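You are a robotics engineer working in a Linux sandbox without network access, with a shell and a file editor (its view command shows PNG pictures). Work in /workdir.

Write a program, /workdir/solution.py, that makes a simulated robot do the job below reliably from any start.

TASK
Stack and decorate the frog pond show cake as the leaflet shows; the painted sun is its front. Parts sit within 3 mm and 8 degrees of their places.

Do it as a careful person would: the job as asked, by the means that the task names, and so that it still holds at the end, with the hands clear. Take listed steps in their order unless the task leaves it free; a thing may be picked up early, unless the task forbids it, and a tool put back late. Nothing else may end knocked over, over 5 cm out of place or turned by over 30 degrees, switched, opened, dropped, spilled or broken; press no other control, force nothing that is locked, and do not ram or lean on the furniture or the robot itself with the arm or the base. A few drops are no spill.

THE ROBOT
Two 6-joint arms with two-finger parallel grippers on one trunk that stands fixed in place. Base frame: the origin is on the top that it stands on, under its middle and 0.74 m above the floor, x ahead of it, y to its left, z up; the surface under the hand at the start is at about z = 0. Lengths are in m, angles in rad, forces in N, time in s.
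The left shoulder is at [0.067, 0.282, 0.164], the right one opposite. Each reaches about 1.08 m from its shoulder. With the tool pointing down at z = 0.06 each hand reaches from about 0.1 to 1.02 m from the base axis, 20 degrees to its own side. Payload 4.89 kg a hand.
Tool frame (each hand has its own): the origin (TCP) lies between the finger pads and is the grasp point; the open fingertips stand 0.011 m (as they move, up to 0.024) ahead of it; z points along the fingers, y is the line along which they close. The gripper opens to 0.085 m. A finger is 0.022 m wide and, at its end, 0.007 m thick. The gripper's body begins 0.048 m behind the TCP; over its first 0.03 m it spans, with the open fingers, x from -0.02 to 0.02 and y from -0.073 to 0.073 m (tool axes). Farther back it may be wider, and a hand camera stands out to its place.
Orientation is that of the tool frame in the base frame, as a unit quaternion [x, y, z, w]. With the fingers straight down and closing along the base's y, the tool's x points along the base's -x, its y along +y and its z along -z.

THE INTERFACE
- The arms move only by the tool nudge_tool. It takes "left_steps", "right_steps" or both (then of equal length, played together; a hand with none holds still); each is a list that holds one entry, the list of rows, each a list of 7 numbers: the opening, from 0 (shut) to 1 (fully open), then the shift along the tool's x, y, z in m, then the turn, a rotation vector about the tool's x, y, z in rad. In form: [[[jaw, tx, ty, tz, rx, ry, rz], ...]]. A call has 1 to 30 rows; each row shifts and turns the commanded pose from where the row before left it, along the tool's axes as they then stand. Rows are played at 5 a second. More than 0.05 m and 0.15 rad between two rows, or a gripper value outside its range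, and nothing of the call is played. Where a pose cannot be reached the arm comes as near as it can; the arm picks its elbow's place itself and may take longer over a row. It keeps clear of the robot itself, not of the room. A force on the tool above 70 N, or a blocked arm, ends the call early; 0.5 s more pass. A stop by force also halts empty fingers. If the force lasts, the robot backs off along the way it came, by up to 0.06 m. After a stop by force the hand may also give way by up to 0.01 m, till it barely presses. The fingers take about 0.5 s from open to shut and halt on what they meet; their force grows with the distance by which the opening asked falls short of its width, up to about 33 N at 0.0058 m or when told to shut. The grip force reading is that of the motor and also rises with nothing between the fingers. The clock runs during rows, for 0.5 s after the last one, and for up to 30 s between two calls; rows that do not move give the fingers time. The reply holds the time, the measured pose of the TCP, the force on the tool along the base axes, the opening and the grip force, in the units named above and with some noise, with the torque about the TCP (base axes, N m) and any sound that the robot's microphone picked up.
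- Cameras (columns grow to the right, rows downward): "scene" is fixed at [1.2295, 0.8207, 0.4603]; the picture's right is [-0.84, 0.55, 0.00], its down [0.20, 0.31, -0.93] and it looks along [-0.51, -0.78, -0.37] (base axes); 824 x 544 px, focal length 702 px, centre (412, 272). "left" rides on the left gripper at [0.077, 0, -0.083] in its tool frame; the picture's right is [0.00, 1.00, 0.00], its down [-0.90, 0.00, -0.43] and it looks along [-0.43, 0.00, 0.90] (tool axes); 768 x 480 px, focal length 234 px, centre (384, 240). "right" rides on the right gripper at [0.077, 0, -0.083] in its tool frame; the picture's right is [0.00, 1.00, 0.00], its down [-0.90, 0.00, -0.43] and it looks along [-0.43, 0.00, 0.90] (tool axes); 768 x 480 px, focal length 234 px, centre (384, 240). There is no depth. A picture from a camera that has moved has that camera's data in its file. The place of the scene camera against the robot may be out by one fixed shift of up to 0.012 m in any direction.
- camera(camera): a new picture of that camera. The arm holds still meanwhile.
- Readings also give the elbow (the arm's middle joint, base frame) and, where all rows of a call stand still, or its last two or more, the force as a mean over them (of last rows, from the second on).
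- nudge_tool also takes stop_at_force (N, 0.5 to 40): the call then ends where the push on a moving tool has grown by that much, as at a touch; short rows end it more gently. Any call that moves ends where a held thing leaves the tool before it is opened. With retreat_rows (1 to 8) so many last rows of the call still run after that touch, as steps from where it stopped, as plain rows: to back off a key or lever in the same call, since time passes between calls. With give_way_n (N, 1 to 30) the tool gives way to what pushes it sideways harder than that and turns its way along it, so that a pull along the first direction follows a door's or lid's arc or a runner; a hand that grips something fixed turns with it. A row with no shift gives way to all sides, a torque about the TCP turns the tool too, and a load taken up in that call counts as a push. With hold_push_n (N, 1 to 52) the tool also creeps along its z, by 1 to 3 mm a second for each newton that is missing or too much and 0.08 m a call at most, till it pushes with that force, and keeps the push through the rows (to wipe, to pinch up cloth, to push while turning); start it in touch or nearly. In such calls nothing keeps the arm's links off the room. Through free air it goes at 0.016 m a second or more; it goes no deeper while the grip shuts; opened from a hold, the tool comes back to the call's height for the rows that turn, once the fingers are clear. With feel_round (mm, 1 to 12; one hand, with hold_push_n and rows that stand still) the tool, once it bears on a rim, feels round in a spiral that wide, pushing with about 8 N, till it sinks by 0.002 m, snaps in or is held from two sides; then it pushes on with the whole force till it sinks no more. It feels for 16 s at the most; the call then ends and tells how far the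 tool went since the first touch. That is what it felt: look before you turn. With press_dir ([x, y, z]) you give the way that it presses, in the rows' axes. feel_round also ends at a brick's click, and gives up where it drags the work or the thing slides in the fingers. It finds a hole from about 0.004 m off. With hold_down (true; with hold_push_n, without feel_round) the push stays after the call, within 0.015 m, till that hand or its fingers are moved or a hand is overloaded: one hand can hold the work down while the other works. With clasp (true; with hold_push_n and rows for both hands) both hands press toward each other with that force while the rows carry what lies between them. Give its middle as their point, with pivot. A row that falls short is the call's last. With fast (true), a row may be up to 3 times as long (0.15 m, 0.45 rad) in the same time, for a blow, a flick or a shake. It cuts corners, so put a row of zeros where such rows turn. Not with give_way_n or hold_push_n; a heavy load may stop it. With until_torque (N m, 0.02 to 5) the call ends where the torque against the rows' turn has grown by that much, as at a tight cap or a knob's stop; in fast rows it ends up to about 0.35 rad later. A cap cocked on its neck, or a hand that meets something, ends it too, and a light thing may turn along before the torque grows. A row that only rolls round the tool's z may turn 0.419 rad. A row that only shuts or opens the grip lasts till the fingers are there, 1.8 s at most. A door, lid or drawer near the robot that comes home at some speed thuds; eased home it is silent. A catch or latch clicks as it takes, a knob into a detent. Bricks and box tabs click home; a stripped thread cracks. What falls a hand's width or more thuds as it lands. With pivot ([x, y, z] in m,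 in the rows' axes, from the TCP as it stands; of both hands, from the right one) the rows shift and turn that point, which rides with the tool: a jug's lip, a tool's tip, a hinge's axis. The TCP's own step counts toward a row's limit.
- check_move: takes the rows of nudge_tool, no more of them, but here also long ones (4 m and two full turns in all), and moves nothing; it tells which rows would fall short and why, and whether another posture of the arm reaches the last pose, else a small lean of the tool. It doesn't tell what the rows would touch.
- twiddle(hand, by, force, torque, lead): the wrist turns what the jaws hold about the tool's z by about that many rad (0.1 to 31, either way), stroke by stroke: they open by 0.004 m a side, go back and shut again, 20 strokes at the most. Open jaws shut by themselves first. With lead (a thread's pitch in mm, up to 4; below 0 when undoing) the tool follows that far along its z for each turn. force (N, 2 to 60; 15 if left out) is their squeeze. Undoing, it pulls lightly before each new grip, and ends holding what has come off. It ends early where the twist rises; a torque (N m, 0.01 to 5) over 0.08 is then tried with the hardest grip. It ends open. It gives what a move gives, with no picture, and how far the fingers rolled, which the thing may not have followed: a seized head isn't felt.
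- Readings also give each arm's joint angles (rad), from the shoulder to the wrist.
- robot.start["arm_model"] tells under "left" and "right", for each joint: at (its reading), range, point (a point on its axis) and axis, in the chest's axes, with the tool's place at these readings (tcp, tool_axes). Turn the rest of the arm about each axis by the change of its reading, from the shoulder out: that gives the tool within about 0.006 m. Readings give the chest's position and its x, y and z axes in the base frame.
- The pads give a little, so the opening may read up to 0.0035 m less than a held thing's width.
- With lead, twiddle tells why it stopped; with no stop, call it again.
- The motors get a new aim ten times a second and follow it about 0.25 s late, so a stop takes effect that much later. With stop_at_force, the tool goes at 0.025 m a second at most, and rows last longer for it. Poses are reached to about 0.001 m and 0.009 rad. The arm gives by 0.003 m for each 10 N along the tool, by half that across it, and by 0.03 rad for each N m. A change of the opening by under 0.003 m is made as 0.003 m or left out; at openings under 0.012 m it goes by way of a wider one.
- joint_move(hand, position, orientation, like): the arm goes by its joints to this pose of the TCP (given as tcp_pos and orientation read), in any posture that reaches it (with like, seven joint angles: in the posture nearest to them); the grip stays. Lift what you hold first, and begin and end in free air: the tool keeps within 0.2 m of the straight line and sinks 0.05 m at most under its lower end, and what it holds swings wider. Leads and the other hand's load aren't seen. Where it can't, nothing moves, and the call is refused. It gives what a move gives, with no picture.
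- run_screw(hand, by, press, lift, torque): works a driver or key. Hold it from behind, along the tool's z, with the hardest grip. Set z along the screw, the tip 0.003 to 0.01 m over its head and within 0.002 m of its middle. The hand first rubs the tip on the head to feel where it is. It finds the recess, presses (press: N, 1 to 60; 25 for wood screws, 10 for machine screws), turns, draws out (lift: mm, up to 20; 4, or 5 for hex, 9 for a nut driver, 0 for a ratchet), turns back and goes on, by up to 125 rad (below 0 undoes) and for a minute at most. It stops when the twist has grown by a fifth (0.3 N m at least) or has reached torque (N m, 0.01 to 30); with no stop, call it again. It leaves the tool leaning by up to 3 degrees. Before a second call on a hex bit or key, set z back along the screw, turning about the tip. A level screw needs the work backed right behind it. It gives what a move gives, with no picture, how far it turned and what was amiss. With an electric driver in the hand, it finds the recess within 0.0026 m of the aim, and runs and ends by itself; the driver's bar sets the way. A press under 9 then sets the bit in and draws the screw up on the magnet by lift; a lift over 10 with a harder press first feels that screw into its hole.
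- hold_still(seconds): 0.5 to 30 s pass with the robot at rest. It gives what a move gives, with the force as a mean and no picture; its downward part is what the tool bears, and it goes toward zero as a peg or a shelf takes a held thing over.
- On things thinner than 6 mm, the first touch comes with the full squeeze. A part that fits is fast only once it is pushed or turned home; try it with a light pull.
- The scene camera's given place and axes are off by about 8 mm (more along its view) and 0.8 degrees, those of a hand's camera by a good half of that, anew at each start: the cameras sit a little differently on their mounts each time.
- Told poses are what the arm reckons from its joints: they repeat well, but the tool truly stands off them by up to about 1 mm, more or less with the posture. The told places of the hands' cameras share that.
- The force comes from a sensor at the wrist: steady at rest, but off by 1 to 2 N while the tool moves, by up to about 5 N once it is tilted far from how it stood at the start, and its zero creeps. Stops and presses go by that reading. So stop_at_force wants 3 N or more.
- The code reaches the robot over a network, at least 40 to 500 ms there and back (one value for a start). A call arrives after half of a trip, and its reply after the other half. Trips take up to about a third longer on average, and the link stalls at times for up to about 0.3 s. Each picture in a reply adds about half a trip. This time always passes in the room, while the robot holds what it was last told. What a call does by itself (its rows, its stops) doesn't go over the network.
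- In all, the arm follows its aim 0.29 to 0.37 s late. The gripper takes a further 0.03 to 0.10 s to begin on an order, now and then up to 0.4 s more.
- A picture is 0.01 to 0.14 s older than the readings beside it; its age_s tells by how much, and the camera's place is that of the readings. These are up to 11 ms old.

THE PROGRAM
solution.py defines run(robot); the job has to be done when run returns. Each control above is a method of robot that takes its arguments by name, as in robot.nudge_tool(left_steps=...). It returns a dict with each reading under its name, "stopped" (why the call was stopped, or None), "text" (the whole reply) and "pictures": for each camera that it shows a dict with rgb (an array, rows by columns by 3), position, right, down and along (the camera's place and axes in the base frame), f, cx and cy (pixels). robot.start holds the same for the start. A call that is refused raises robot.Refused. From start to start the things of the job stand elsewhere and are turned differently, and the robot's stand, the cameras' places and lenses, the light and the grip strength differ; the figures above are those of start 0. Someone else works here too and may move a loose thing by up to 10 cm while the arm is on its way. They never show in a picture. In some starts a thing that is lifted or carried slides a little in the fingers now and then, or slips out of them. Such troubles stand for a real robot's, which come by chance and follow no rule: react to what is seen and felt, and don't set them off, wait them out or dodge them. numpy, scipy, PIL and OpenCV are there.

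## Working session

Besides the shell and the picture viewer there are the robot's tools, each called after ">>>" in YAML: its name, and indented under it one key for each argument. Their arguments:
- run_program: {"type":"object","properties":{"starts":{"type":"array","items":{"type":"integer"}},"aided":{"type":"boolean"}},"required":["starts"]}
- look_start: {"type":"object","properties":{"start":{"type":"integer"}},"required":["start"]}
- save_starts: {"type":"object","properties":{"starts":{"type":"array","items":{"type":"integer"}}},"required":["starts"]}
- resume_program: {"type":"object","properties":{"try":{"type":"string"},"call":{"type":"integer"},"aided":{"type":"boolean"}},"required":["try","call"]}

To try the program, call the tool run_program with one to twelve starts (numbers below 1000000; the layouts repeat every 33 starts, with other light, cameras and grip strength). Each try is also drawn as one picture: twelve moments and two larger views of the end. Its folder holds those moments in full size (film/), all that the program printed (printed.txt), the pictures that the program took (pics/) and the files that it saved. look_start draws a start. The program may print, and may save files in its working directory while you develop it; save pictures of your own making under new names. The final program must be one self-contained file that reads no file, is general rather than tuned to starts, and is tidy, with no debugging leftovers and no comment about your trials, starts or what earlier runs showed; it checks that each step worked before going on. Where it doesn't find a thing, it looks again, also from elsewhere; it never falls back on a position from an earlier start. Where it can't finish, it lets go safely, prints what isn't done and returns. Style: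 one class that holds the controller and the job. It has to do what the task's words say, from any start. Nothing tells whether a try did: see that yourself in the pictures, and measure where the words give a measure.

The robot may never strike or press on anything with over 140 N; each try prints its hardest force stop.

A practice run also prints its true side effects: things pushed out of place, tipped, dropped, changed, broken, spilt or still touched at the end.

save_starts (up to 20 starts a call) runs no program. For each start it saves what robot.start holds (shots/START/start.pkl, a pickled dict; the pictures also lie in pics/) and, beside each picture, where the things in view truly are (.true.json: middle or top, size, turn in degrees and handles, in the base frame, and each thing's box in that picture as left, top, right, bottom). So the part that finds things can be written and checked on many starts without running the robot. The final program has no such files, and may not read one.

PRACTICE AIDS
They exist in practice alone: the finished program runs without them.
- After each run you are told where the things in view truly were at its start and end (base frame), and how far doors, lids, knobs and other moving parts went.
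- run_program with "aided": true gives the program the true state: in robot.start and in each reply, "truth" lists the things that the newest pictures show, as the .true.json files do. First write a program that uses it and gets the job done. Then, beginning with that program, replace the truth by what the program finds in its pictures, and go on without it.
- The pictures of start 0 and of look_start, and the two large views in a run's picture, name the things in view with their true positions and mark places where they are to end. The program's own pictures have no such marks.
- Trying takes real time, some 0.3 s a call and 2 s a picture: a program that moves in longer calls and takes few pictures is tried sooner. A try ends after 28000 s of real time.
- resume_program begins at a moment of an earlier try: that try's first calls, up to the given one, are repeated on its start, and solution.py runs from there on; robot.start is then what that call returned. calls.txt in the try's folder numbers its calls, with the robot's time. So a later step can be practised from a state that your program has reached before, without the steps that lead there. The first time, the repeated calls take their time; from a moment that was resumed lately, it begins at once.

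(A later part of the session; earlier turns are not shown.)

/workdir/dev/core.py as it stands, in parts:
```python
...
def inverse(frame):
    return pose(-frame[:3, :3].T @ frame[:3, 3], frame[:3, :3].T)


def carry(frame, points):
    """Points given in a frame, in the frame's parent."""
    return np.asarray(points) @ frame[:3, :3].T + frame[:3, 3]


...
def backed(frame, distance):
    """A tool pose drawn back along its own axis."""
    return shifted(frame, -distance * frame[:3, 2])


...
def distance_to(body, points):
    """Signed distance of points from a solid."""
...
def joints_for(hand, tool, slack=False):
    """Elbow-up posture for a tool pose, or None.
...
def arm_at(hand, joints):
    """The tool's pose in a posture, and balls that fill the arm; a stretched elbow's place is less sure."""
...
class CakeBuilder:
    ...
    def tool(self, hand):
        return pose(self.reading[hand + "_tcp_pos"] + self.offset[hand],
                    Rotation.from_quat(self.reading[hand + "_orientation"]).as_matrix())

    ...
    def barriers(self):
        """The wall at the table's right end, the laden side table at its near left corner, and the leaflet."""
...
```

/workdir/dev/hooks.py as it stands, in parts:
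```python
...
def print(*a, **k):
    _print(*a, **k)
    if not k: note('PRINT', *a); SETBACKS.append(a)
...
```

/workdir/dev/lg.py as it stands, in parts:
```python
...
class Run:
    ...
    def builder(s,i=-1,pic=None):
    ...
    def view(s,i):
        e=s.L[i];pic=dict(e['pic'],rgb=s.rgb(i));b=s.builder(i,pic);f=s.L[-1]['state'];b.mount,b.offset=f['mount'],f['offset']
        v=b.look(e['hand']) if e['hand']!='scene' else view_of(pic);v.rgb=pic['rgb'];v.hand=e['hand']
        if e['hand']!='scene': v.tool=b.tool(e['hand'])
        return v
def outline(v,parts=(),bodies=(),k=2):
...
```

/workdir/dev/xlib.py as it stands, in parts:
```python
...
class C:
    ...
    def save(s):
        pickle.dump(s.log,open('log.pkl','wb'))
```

```bash
cd /workdir/dev; python - <<'EOF'
from lg import *
r=Run('031_start128')
for i in (47,49,51):
    b=r.builder(i); h='left'; t=b.tool(h); row=[]
    for d in (0,0.01,0.02,0.03,0.04):
        j=joints_for(h,backed(t,-d),slack=True); arm=arm_at(h,j)[1]; s=b.barriers()[2]; D=distance_to(s,arm[:,:3])-arm[:,3]
        row.append(round(D.min()*1e3,1))
    k=D.argmin(); print(i,row,arm[k].round(3),carry(inverse(s.frame),arm[k,:3]).round(3),s.half)
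b=r.builder(-1); print([ (len(m),np.round(m,3)) for m in b.mishaps['left']])
for m in b.mishaps['left']:
    if len(m)==6:
        arm=arm_at('left',m)[1]; s=b.barriers()[2]; print(arm_at('left',m)[0][:3,3],(distance_to(s,arm[:,:3])-arm[:,3]).min())
ims=[outline(r.view(i),bodies=r.builder(i+1).barriers()[2:3],k=1) for i in (45,)]
im=ims[0]; Image.fromarray(im).save('/workdir/v/a.png')
EOF
```

```text
47 [np.float64(45.2), np.float64(36.4), np.float64(27.2), np.float64(17.8), np.float64(8.2)] [0.419 0.182 0.306 0.031] [0.02  0.179 0.188] [0.004  0.2144 0.153 ]
49 [np.float64(45.1), np.float64(36.4), np.float64(27.2), np.float64(17.9), np.float64(8.3)] [0.419 0.182 0.306 0.031] [0.02  0.179 0.189] [0.004  0.2144 0.153 ]
51 [np.float64(38.1), np.float64(29.9), np.float64(21.8), np.float64(13.9), np.float64(6.4)] [0.441 0.214 0.3   0.03 ] [0.034 0.212 0.174] [0.004  0.2144 0.153 ]
[(6, array([-0.12 ,  1.092,  0.805, -0.437, -0.317,  0.59 ])), (6, array([-0.119,  1.133,  0.781, -0.426, -0.314,  0.598])), (6, array([-0.12 ,  1.094,  0.82 , -0.441, -0.315, -2.547])), (6, array([-0.12 ,  1.139,  0.775, -0.426, -0.314, -2.545])), (6, array([-0.034,  1.151,  0.888, -0.486, -0.644,  0.848])), (6, array([-0.194,  0.622,  1.526,  0.121,  0.123,  0.846])), (6, array([-0.107,  0.466,  1.857, -0.009, -0.014, -2.173]))]
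[0.9647 0.1003 0.0678] 0.02516039385072337
[0.9687 0.1006 0.0436] 0.008321585524724687
[0.9637 0.1006 0.0616] 0.024421924884935827
[0.9696 0.0999 0.0416] 0.005957686411541568
[0.967  0.1102 0.0358] 0.00576977396314924
[0.6741 0.1928 0.0448] 0.11216188133112125
[0.6215 0.2215 0.0347] 0.03383701212862612
```

View /workdir/v/a.png

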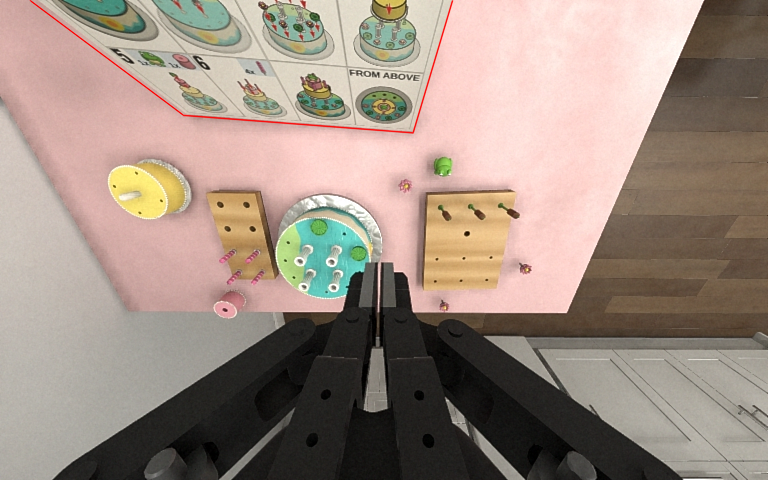

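```bash
cd /workdir/dev; ls src; cat src/*.py > ../solution.py; cd ..; python -m py_compile solution.py && wc -l solution.py; awk 'length>120' solution.py | wc -l; grep -n -i -E "debug|hook|trial|start [0-9]|open\(|imwrite|\.save|pickle|TODO|XXX" solution.py | head -20
```

```text
00_head.py
10_geom.py
20_robot.py
30_models.py
40_vision.py
50_parts.py
60_motion.py
70_survey.py
75_watch.py
80_job.py
2314 solution.py
0
987:        trial = moved(amounts)
989:            cv2.GaussianBlur((drawn(window, part_kind, trial, floor) - window.seen) * window.counts,
1001:                      key=lambda trial: (misfit(trial, blur) ** 2).sum() + trial @ trial)
1550:                if self.wanted(colour) and self.in_the_open(point) and all(
1576:    def in_the_open(self, point):
1583:        if any(part.kind is part_kind for part_kind in self.missing()) and self.in_the_open(
```

```bash
cd /workdir; sed -n 1,420p solution.py
```

```text
"""Stacks and decorates the frog pond show cake.

Each hand camera is first calibrated on the holes in the cake. Parts are found by fitting
drawn models to colour mattes, and every move is checked against a model of the table.
A part's frame has its origin at the tip of its peg and its z axis pointing up the part.
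"""
from functools import lru_cache
from itertools import product
from types import SimpleNamespace as Record

import cv2
import numpy as np
from scipy import ndimage
from scipy.optimize import least_squares
from scipy.spatial.transform import Rotation

MM = 0.001
X, Y, Z = np.eye(3)
HANDS = {"left": 1, "right": -1}
OTHER = {"left": "right", "right": "left"}
OPEN = 0.085


# ---------------------------------------------------------------- geometry

def unit(v):
    return v / np.linalg.norm(v)


def turn(vector):
    """Matrix of a rotation vector."""
    return cv2.Rodrigues(np.asarray(vector, float))[0]


def turn_of(matrix):
    """Rotation vector of a matrix."""
    return Rotation.from_matrix(matrix).as_rotvec()


def angle_between(u, v):
    return np.arctan2(np.linalg.norm(np.cross(u, v)), u @ v)


def swing(u, v):
    """The least rotation that takes direction u to direction v."""
    axis = np.cross(u, v)
    if np.linalg.norm(axis) < 1e-9:
        axis = np.cross(u, X if abs(u[0]) < 0.9 else Y)
    return turn(unit(axis) * angle_between(u, v))


def pose(position=(0, 0, 0), rotation=np.eye(3)):
    matrix = np.eye(4)
    matrix[:3, :3], matrix[:3, 3] = rotation, position
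    return matrix


def inverse(frame):
    return pose(-frame[:3, :3].T @ frame[:3, 3], frame[:3, :3].T)


def carry(frame, points):
    """Points given in a frame, in the frame's parent."""
    return np.asarray(points) @ frame[:3, :3].T + frame[:3, 3]


def shifted(frame, shift):
    return pose(frame[:3, 3] + shift, frame[:3, :3])


def backed(frame, distance):
    """A tool pose drawn back along its own axis."""
    return shifted(frame, -distance * frame[:3, 2])


def heading(frame):
    return np.arctan2(frame[1, 0], frame[0, 0])


def level(angle):
    """The level direction at this angle from x."""
    return np.array([np.cos(angle), np.sin(angle), 0.0])


def pointing_down(yaw):
    return turn(Z * yaw) @ np.diag([-1.0, 1.0, -1.0])


def line(start, end, step=0.045, turn_step=0.135):
    """Poses on the straight way from one pose to another, without the first."""
    spin = turn_of(start[:3, :3].T @ end[:3, :3])
    way = end[:3, 3] - start[:3, 3]
    count = int(np.ceil(max(np.linalg.norm(way) / step, np.linalg.norm(spin) / turn_step) - 1e-6))
    return [pose(start[:3, 3] + way * t, start[:3, :3] @ turn(spin * t))
            for t in np.arange(1, count + 1) / count]


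def ring(radius, height, count=24):
    angles = np.arange(count) * 2 * np.pi / count
    return np.stack([radius * np.cos(angles), radius * np.sin(angles), np.full(count, height)], 1)


def solid(frame, half, colours=()):
    """A box (three half sizes) or an upright cylinder (radius, half height) about a frame."""
    return Record(frame=frame, half=np.array(half, float), colours=colours, reach=np.linalg.norm(half))


def distance_to(body, points):
    """Signed distance of points from a solid."""
    local = (points - body.frame[:3, 3]) @ body.frame[:3, :3]
    if len(body.half) == 2:
        local = np.stack([np.hypot(local[..., 0], local[..., 1]), local[..., 2]], -1)
    out = np.abs(local) - body.half
    return np.linalg.norm(np.maximum(out, 0), axis=-1) + np.minimum(out.max(-1), 0)


def entry(body, origin, rays, margin):
    """How far along rays they enter a solid that is grown by a margin; infinite where they miss."""
    start = (origin - body.frame[:3, 3]) @ body.frame[:3, :3]
    local = rays @ body.frame[:3, :3] + 1e-12
    half = body.half + margin
    flat = slice(2, 3) if len(half) == 2 else slice(0, 3)
    middle, depth = -start[flat] / local[:, flat], half[flat.start - 3:] / np.abs(local[:, flat])
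    near, far = (middle - depth).max(1), (middle + depth).min(1)
    if len(half) == 2:
        square = (local[:, :2] ** 2).sum(1)
        middle = -local[:, :2] @ start[:2] / square
        depth = np.sqrt(np.maximum(middle ** 2 - (start[:2] @ start[:2] - half[0] ** 2) / square, 0))
        near, far = np.maximum(near, middle - depth), np.minimum(far, middle + depth)
    return np.where((0 < near) & (near < far), near, np.inf)


def packed(bodies):
    """Solids as arrays, to be measured against all at once."""
    frames = np.array([inverse(body.frame) for body in bodies])
    return Record(rotation=frames[:, :3, :3], shift=frames[:, :3, 3:],
                  middle=np.array([body.frame[:3, 3] for body in bodies]),
                  reach=np.array([body.reach for body in bodies]),
                  round=np.array([[len(body.half) == 2] for body in bodies]),
                  half=np.array([np.insert(body.half, 1, 9) if len(body.half) == 2 else body.half for body in bodies]))


def distances(solids, chosen, points):
    """Signed distances of some packed solids from points in columns, the same for all or some for each."""
    local = np.abs(solids.rotation[chosen] @ points + solids.shift[chosen])
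    local[:, 0] = np.sqrt(local[:, 0] ** 2 + solids.round[chosen] * local[:, 1] ** 2)
    out = local - solids.half[chosen, :, None]
    return np.sqrt((np.maximum(out, 0) ** 2).sum(1)) + np.minimum(out.max(1), 0)


def bunched(balls):
    """Balls (x, y, z, radius) in such an order that each dozen lies close together."""
    if len(balls) <= 12:
        return np.resize(balls, (12, 4))
    order = np.argsort(balls[:, np.ptp(balls[:, :3], axis=0).argmax()], kind="stable")
    return np.vstack([bunched(half) for half in np.split(balls[order], [12 * max(len(balls) // 24, 1)])])


def clearances(balls, solids, cap):
    """Distances of bunched balls from those packed solids that are nearer than a cap, and the cap."""
    bunches = np.ascontiguousarray(balls.reshape(-1, 12, 4).transpose(0, 2, 1))
    points, radii = bunches[:, :3], bunches[:, 3]
    middles = points.mean(2)
    reach = (np.sqrt(((points - middles[..., None]) ** 2).sum(1)) + radii).max(1) + cap
    apart = solids.middle - np.minimum(np.maximum(solids.middle, middles.min(0)), middles.max(0))
    near = np.flatnonzero(np.sqrt((apart ** 2).sum(1)) < solids.reach + reach.max())
    body, bunch = np.nonzero(distances(solids, near, middles.T) < reach)
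    least = np.full(len(near) + 1, cap)
    np.minimum.at(least, body, (distances(solids, near[body], points[bunch]) - radii[bunch]).min(1))
    return least


def balls_at(frame, balls):
    return np.column_stack([carry(frame, balls[:, :3]), balls[:, 3]])


def chain(start, end, radius, count):
    return np.column_stack([np.linspace(start, end, count), np.full(count, radius)])


# ---------------------------------------------------------------- the arms' shape

SHOULDER = np.array([0.06, 0.42, 0.164])
UPPER_ARM, FOREARM, WRIST_SIDE, WRIST_LINK, TOOL_LENGTH = 0.425, 0.392, 0.134, 0.1, 0.242
CAMERA_IN_TOOL = np.array([0.077, 0.0, -0.083])
BEST_SIGHT, SIGHT_PAST_LOAD = np.array([(-0.26, 0.0, 0.966), (0.2, 0.0, 0.98)])


def joints_for(hand, tool, slack=False):
    """Elbow-up posture for a tool pose, or None.

    It is given as the arm's bearing, the upper arm's lean, the elbow's bend,
    the wrist's pitch, its turn to the side and its roll.
    """
    side, along = HANDS[hand], tool[:3, 2]
    wrist = tool[:3, 3] - TOOL_LENGTH * along - SHOULDER * (1, side, 1)
    radius = np.hypot(wrist[0], wrist[1])
    if radius < (0.15 if slack else 0.25):
        return None
    bearing = np.arctan2(wrist[1], wrist[0]) + side * np.arcsin(WRIST_SIDE / radius)
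    ahead, across = level(bearing), level(bearing + np.pi / 2)
    sideways = np.arcsin(min(max(along @ across, -1), 1))
    pitch = np.arctan2(-along @ ahead, -along[2])
    link = ahead * np.cos(pitch) - Z * np.sin(pitch)
    out, up = (wrist - WRIST_LINK * link) @ ahead, (wrist - WRIST_LINK * link)[2]
    cosine = (out ** 2 + up ** 2 - UPPER_ARM ** 2 - FOREARM ** 2) / (2 * UPPER_ARM * FOREARM)
    if not slack and not -0.9 < cosine < 0.95:
        return None
    bend = np.arccos(min(max(cosine, -1), 1))
    lean = np.arctan2(out, up) - np.arctan2(FOREARM * np.sin(bend), UPPER_ARM + FOREARM * cosine)
    roll = np.arctan2(tool[:3, 1] @ link, -tool[:3, 0] @ link)
    joints = np.array([bearing, lean, bend, pitch, sideways, roll])
    return joints if slack or within_limits(joints) else None


def within_limits(joints, slack=False):
    _, lean, bend, pitch, sideways, roll = joints
    more = 0.04 * slack
    return abs(roll) < 2.85 + more and abs(sideways) < 1.2 + more and -0.3 - more < lean + bend - pitch < 3.9 + more


def strain(hand, joints):
    """A cost for postures that are stretched, leaning, twisted or far over on the other arm's side."""
    bearing, _, bend, pitch, sideways, roll = joints
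    over = max(-HANDS[hand] * bearing - 0.65, 0)
    if over > 0.15:
        return np.inf
    return 0.3 * (pitch ** 2 + sideways ** 2) + 0.02 * roll ** 2 + 2 * max(0.7 - bend, 0) ** 2 + 10 * over


def arm_shape():
    """Balls that fill an arm, each as weights on the arm's points and directions, and its radius."""
    shoulder, elbow, cuff, inward, link, along, ahead, up = np.eye(8)
    knuckle = cuff + WRIST_SIDE * inward
    wrist = knuckle + WRIST_LINK * link
    low, high, collar = shoulder + 0.138 * inward, elbow + 0.138 * inward, 0.18 * (elbow - shoulder)
    rim = np.column_stack([0.055 * inward + ring(0.038, 0, 12)[:, :2] @ (ahead, up), np.full(12, 0.027)])
    return np.vstack([
        rim + np.append(low, 0), chain(low, low + collar, 0.054, 4),
        chain(low + collar, high - collar, 0.047, 15),
        chain(high - collar, high, 0.06, 4), rim + np.append(high, 0),
        chain(elbow + 0.157 * inward, elbow + 0.027 * inward, 0.06, 5),
        chain(elbow + 0.007 * inward, cuff + 0.007 * inward, 0.042, 14),
        chain(cuff - 0.013 * inward, knuckle, 0.047, 6),
        chain(knuckle - 0.015 * link, wrist, 0.043, 5),
        chain(wrist - 0.02 * along, wrist + 0.115 * along, 0.043, 7)])


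ARM_SHAPE = arm_shape()


def arm_at(hand, joints):
    """The tool's pose in a posture, and balls that fill the arm; a stretched elbow's place is less sure."""
    bearing, lean, bend, pitch, sideways, roll = joints
    side = HANDS[hand]
    ahead, across = level(bearing), level(bearing + np.pi / 2)
    shoulder = SHOULDER * (1, side, 1)
    elbow = shoulder + UPPER_ARM * (ahead * np.sin(lean) + Z * np.cos(lean))
    cuff = elbow + FOREARM * (ahead * np.sin(lean + bend) + Z * np.cos(lean + bend))
    link, down = ahead * np.cos(pitch) - Z * np.sin(pitch), -Z * np.cos(pitch) - ahead * np.sin(pitch)
    along = down * np.cos(sideways) + across * np.sin(sideways)
    beside = across * np.cos(sideways) - down * np.sin(sideways)
    axes = np.array([beside * np.sin(roll) - link * np.cos(roll), beside * np.cos(roll) + link * np.sin(roll), along])
    tool = pose(cuff - side * WRIST_SIDE * across + WRIST_LINK * link + TOOL_LENGTH * along, axes.T)
    points = ARM_SHAPE[:, :8] @ np.array([shoulder, elbow, cuff, -side * across, link, along, ahead, Z])
    return tool, np.column_stack([points, ARM_SHAPE[:, 8] + ARM_SHAPE[:, 1] * 0.003 / min(max(bend, 0.2), 1)])


def arm_solids(hand, joints):
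    """Coarse solids round an arm and its gripper."""
    tool, balls = arm_at(hand, joints)
    return [solid(pose(ball[:3]), (ball[3], ball[3]), ALL_COLOURS) for ball in balls[::3]] + [
        solid(tool @ pose((0.018, 0, -0.05)), (0.078, 0.075, 0.075), ALL_COLOURS)]


def raised(hand, joints, height):
    """A posture leant back at the shoulder till the tool is about that high."""
    _, lean, bend, *_ = joints
    lever = UPPER_ARM * np.sin(lean) + FOREARM * np.sin(lean + bend)
    return joints - np.eye(6)[1] * np.clip((height - arm_at(hand, joints)[0][2, 3]) / max(lever, 0.25), 0, 0.7)


def joint_path(postures):
    """Closely spaced postures along straight stretches between some."""
    for start, end in zip(postures, postures[1:]):
        count = int(np.ceil(np.linalg.norm((end - start) * (0.8, 0.8, 0.5, 0.3, 0.3, 0.2)) / 0.013))
        yield from np.linspace(start, end, count + 1)[1:]


def thinned(start, poses):
    """Those of closely spaced poses that make full rows."""
    kept = [start]
    for this, following in zip(poses, poses[1:]):
        if len(line(kept[-1], following)) > 1:
            kept.append(this)
    return kept[1:] + poses[-1:]


def tip_reach(gap):
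    """How far the fingertips stand ahead of the TCP at an opening."""
    return np.sqrt(0.0575 ** 2 - (gap / 2 - 0.0057) ** 2) - 0.033


def gripper_blocks(gap):
    """The gripper as sheared blocks: x range, front and rear (y, y, z), point spacing, margin."""
    inner, tip = gap / 2 / MM, tip_reach(gap) / MM
    crank = np.array([62, -np.interp(gap, (0, 0.035, OPEN), (64, 73, 88))])
    fingers = [
        ((-11, 11), (inner, inner + 7.5, tip), (inner, inner + 7.5, tip - 37), 5, 0),
        ((-9, 9), (inner + 7.5, inner + 12, tip - 6), (inner + 7.5, inner + 13, tip - 37), 6, 0),
        ((-14, 14), (inner, inner + 14, tip - 37), (inner, inner + 32, tip - 46), 7, 1),
        ((-17, 17), (inner, inner + 32, tip - 46), (7, crank[0] + 6, crank[1]), 10, 1)]
    blocks = fingers + [(x, (-a[0], -a[1], a[2]), (-b[0], -b[1], b[2]), step, margin)
                        for x, a, b, step, margin in fingers]
    return blocks + [
        ((-20, 20), (-24, 24, -48), (-44, 44, -90), 14, 1),
        ((-30, 30), (-30, 30, -100), (-30, 30, -125), 20, 4),
        ((-57, -33), (-19, 19, -83), (-19, 19, -125), 14, 3),
        ((62, 94), (-14, 14, -84), (-14, 14, -116), 16, 3)]


def block_points(block, dense):
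    """Points over a gripper block's skin, or only its corners."""
    x, front, rear, step, _ = block
    sizes = x[1] - x[0], max(abs(front[1] - front[0]), abs(rear[1] - rear[0])), front[2] - rear[2]
    counts = [2 + int(size / step - 0.01) if dense else 2 for size in sizes]
    share = np.indices(counts).reshape(3, -1).T / (np.array(counts) - 1)
    u, v, w = share[np.any(share % 1 == 0, axis=1)].T
    near, far, depth = np.outer(front, 1 - w) + np.outer(rear, w)
    return np.column_stack([x[0] + u * (x[1] - x[0]), near + v * (far - near), depth]) * MM


@lru_cache(maxsize=None)
def gripper_balls(gap_mm):
    parts = [(block_points(block, True), block[4] * MM) for block in gripper_blocks(gap_mm * MM)]
    return np.vstack([bunched(np.column_stack([points, np.full(len(points), margin)])) for points, margin in parts])


# ---------------------------------------------------------------- the things of the job

# A colour is a box in (log red/green, log blue/green, brightness), each taken against the
# table's pink, with the softness of its edges.
COLOURS = {
    "green": ((-9, -0.28), (-9, -0.22), (0.0, 9), 0.20),
    "magenta": ((0.15, 0.5), (-0.01, 0.25), (0.08, 9), 0.10),
    "crimson": ((0.33, 9), (0.16, 9), (-1, 9), 0.12),
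    "white": ((-0.42, -0.055), (-0.13, 0.14), (0.0, 9), 0.06),
    "brown": ((0.11, 9), (-9, -0.09), (0.0, 0.62), 0.08),
    "teal": ((-9, -0.5), (-0.13, 0.12), (0.3, 9), 0.05),
    "yellow": ((-0.26, -0.02), (-9, -0.28), (0.4, 9), 0.05),
    "rose": ((0.075, 9), (-0.01, 9), (0.0, 9), 0.05),
    "pond": ((-9, -0.24), (-9, 9), (0.3, 9), 0.05),
    "wood": ((-0.06, 0.16), (-9, -0.17), (0.4, 9), 0.03),
    "table": ((-0.07, 0.09), (-0.07, 0.07), (0.3, 9), 0.02),
}
ALL_COLOURS = tuple(COLOURS)


def holes_round(radius, degrees, bore, height=0.0):
    """Holes on a circle, each as (x, y, z, radius)."""
    return [(*(radius * level(np.radians(angle)) + Z * height), bore) for angle in degrees]


NARROW_BORE, WIDE_BORE, SOCKET_BORE = 0.0032, 0.0062, 0.0066

# The cake's frame lies in its top, with y toward the bank and the sun at -y.
CAKE_TOP, CAKE_RADIUS, DRUM_RADIUS = 0.082, 0.096, 0.121
BANK = holes_round(0.068, range(38, 143, 26), 0.03)
PILLAR_HOLES = holes_round(0.0396, (45, 135, 225, 315), WIDE_BORE)
PAD_HOLES = holes_round(0.077, (0, 216, 288), NARROW_BORE)
LILY_HOLES = holes_round(0.077, (180, 252, 324), NARROW_BORE)
BULRUSH_HOLES = holes_round(0.077, (90, 58, 122), NARROW_BORE)
CAKE_HOLES = PILLAR_HOLES + PAD_HOLES + LILY_HOLES + BULRUSH_HOLES
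PILLAR_TOPS = holes_round(0.0396, (45, 135, 225, 315), SOCKET_BORE, 0.050)
TIER_HOLES = holes_round(0.040, (0, 90, 180, 270), NARROW_BORE, 0.062)
CANDLE_HOLES = holes_round(0.040, (0, 90, 180, 270), NARROW_BORE, 0.104)
FROG_HOLE = (0, 0, 0.150, WIDE_BORE)
DOWEL_TOP = (0, 0, 0.135)
TABLE_LENGTH, LEAFLET_SIZE, LEAFLET_LEAN = 1.2, (0.424, 0.306), np.radians(30)
BOARDS = [
    Record(half=(0.119, 0.089), height=0.024,
           holes=[(x, y, 0, NARROW_BORE) for x in (-0.093, 0.031, 0.093) for y in (-0.062, 0, 0.062)]
           + [(-0.031, 0, 0, WIDE_BORE)]),
    Record(half=(0.104, 0.049), height=0.028,
           holes=[(x, y, 0, WIDE_BORE if x < 0 else NARROW_BORE)
                  for x in (-0.081, -0.027, 0.027, 0.081) for y in (-0.027, 0.027)])]


def turned(colour, *profile, share=1.0):
    """A convex turned shape from (radius, height) pairs in mm."""
    return np.vstack([ring(radius, height) for radius, height in profile]) * MM, colour, share


def egg(colour, middle, radii, share=1.0):
    """An ellipsoid, in mm."""
    ball = np.vstack([ring(np.cos(a), np.sin(a), 14) for a in np.linspace(-1.4, 1.4, 8)])
    return (ball * radii + middle) * MM, colour, share


def peg(radius, length):
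    return turned("white", (radius * 0.6, 0), (radius, 3.5), (radius, length))


SPINS = np.radians(np.arange(0, 360, 15))
LEANS = np.arange(-180, 180, 15)


def grips_of(leans=LEANS, slides=(0, -6, 6), shares=(1, 0.6, 0.3)):
    """Grips as (effort, lean of the part in the hand, slide along the pads, share of the full depth)."""
    return sorted((1.2 * (min(lean ** 2, 1.2 * abs(lean)) + 1 - share) + 0.03 * abs(slide), lean, slide * MM, share)
                  for lean, slide, share in product(np.radians(leans), slides, shares))


FINE_GRIPS = grips_of(range(-180, 180, 5), (0, -4, 4, -8, 8))


def handle_of(width, height, depth, *grips):
    """A place to grip a part: its width, its height on the part and how far the fingertips go past it, in mm."""
    return Record(width=width * MM, height=height * MM, depth=depth * MM, grips=grips_of(*grips))
```

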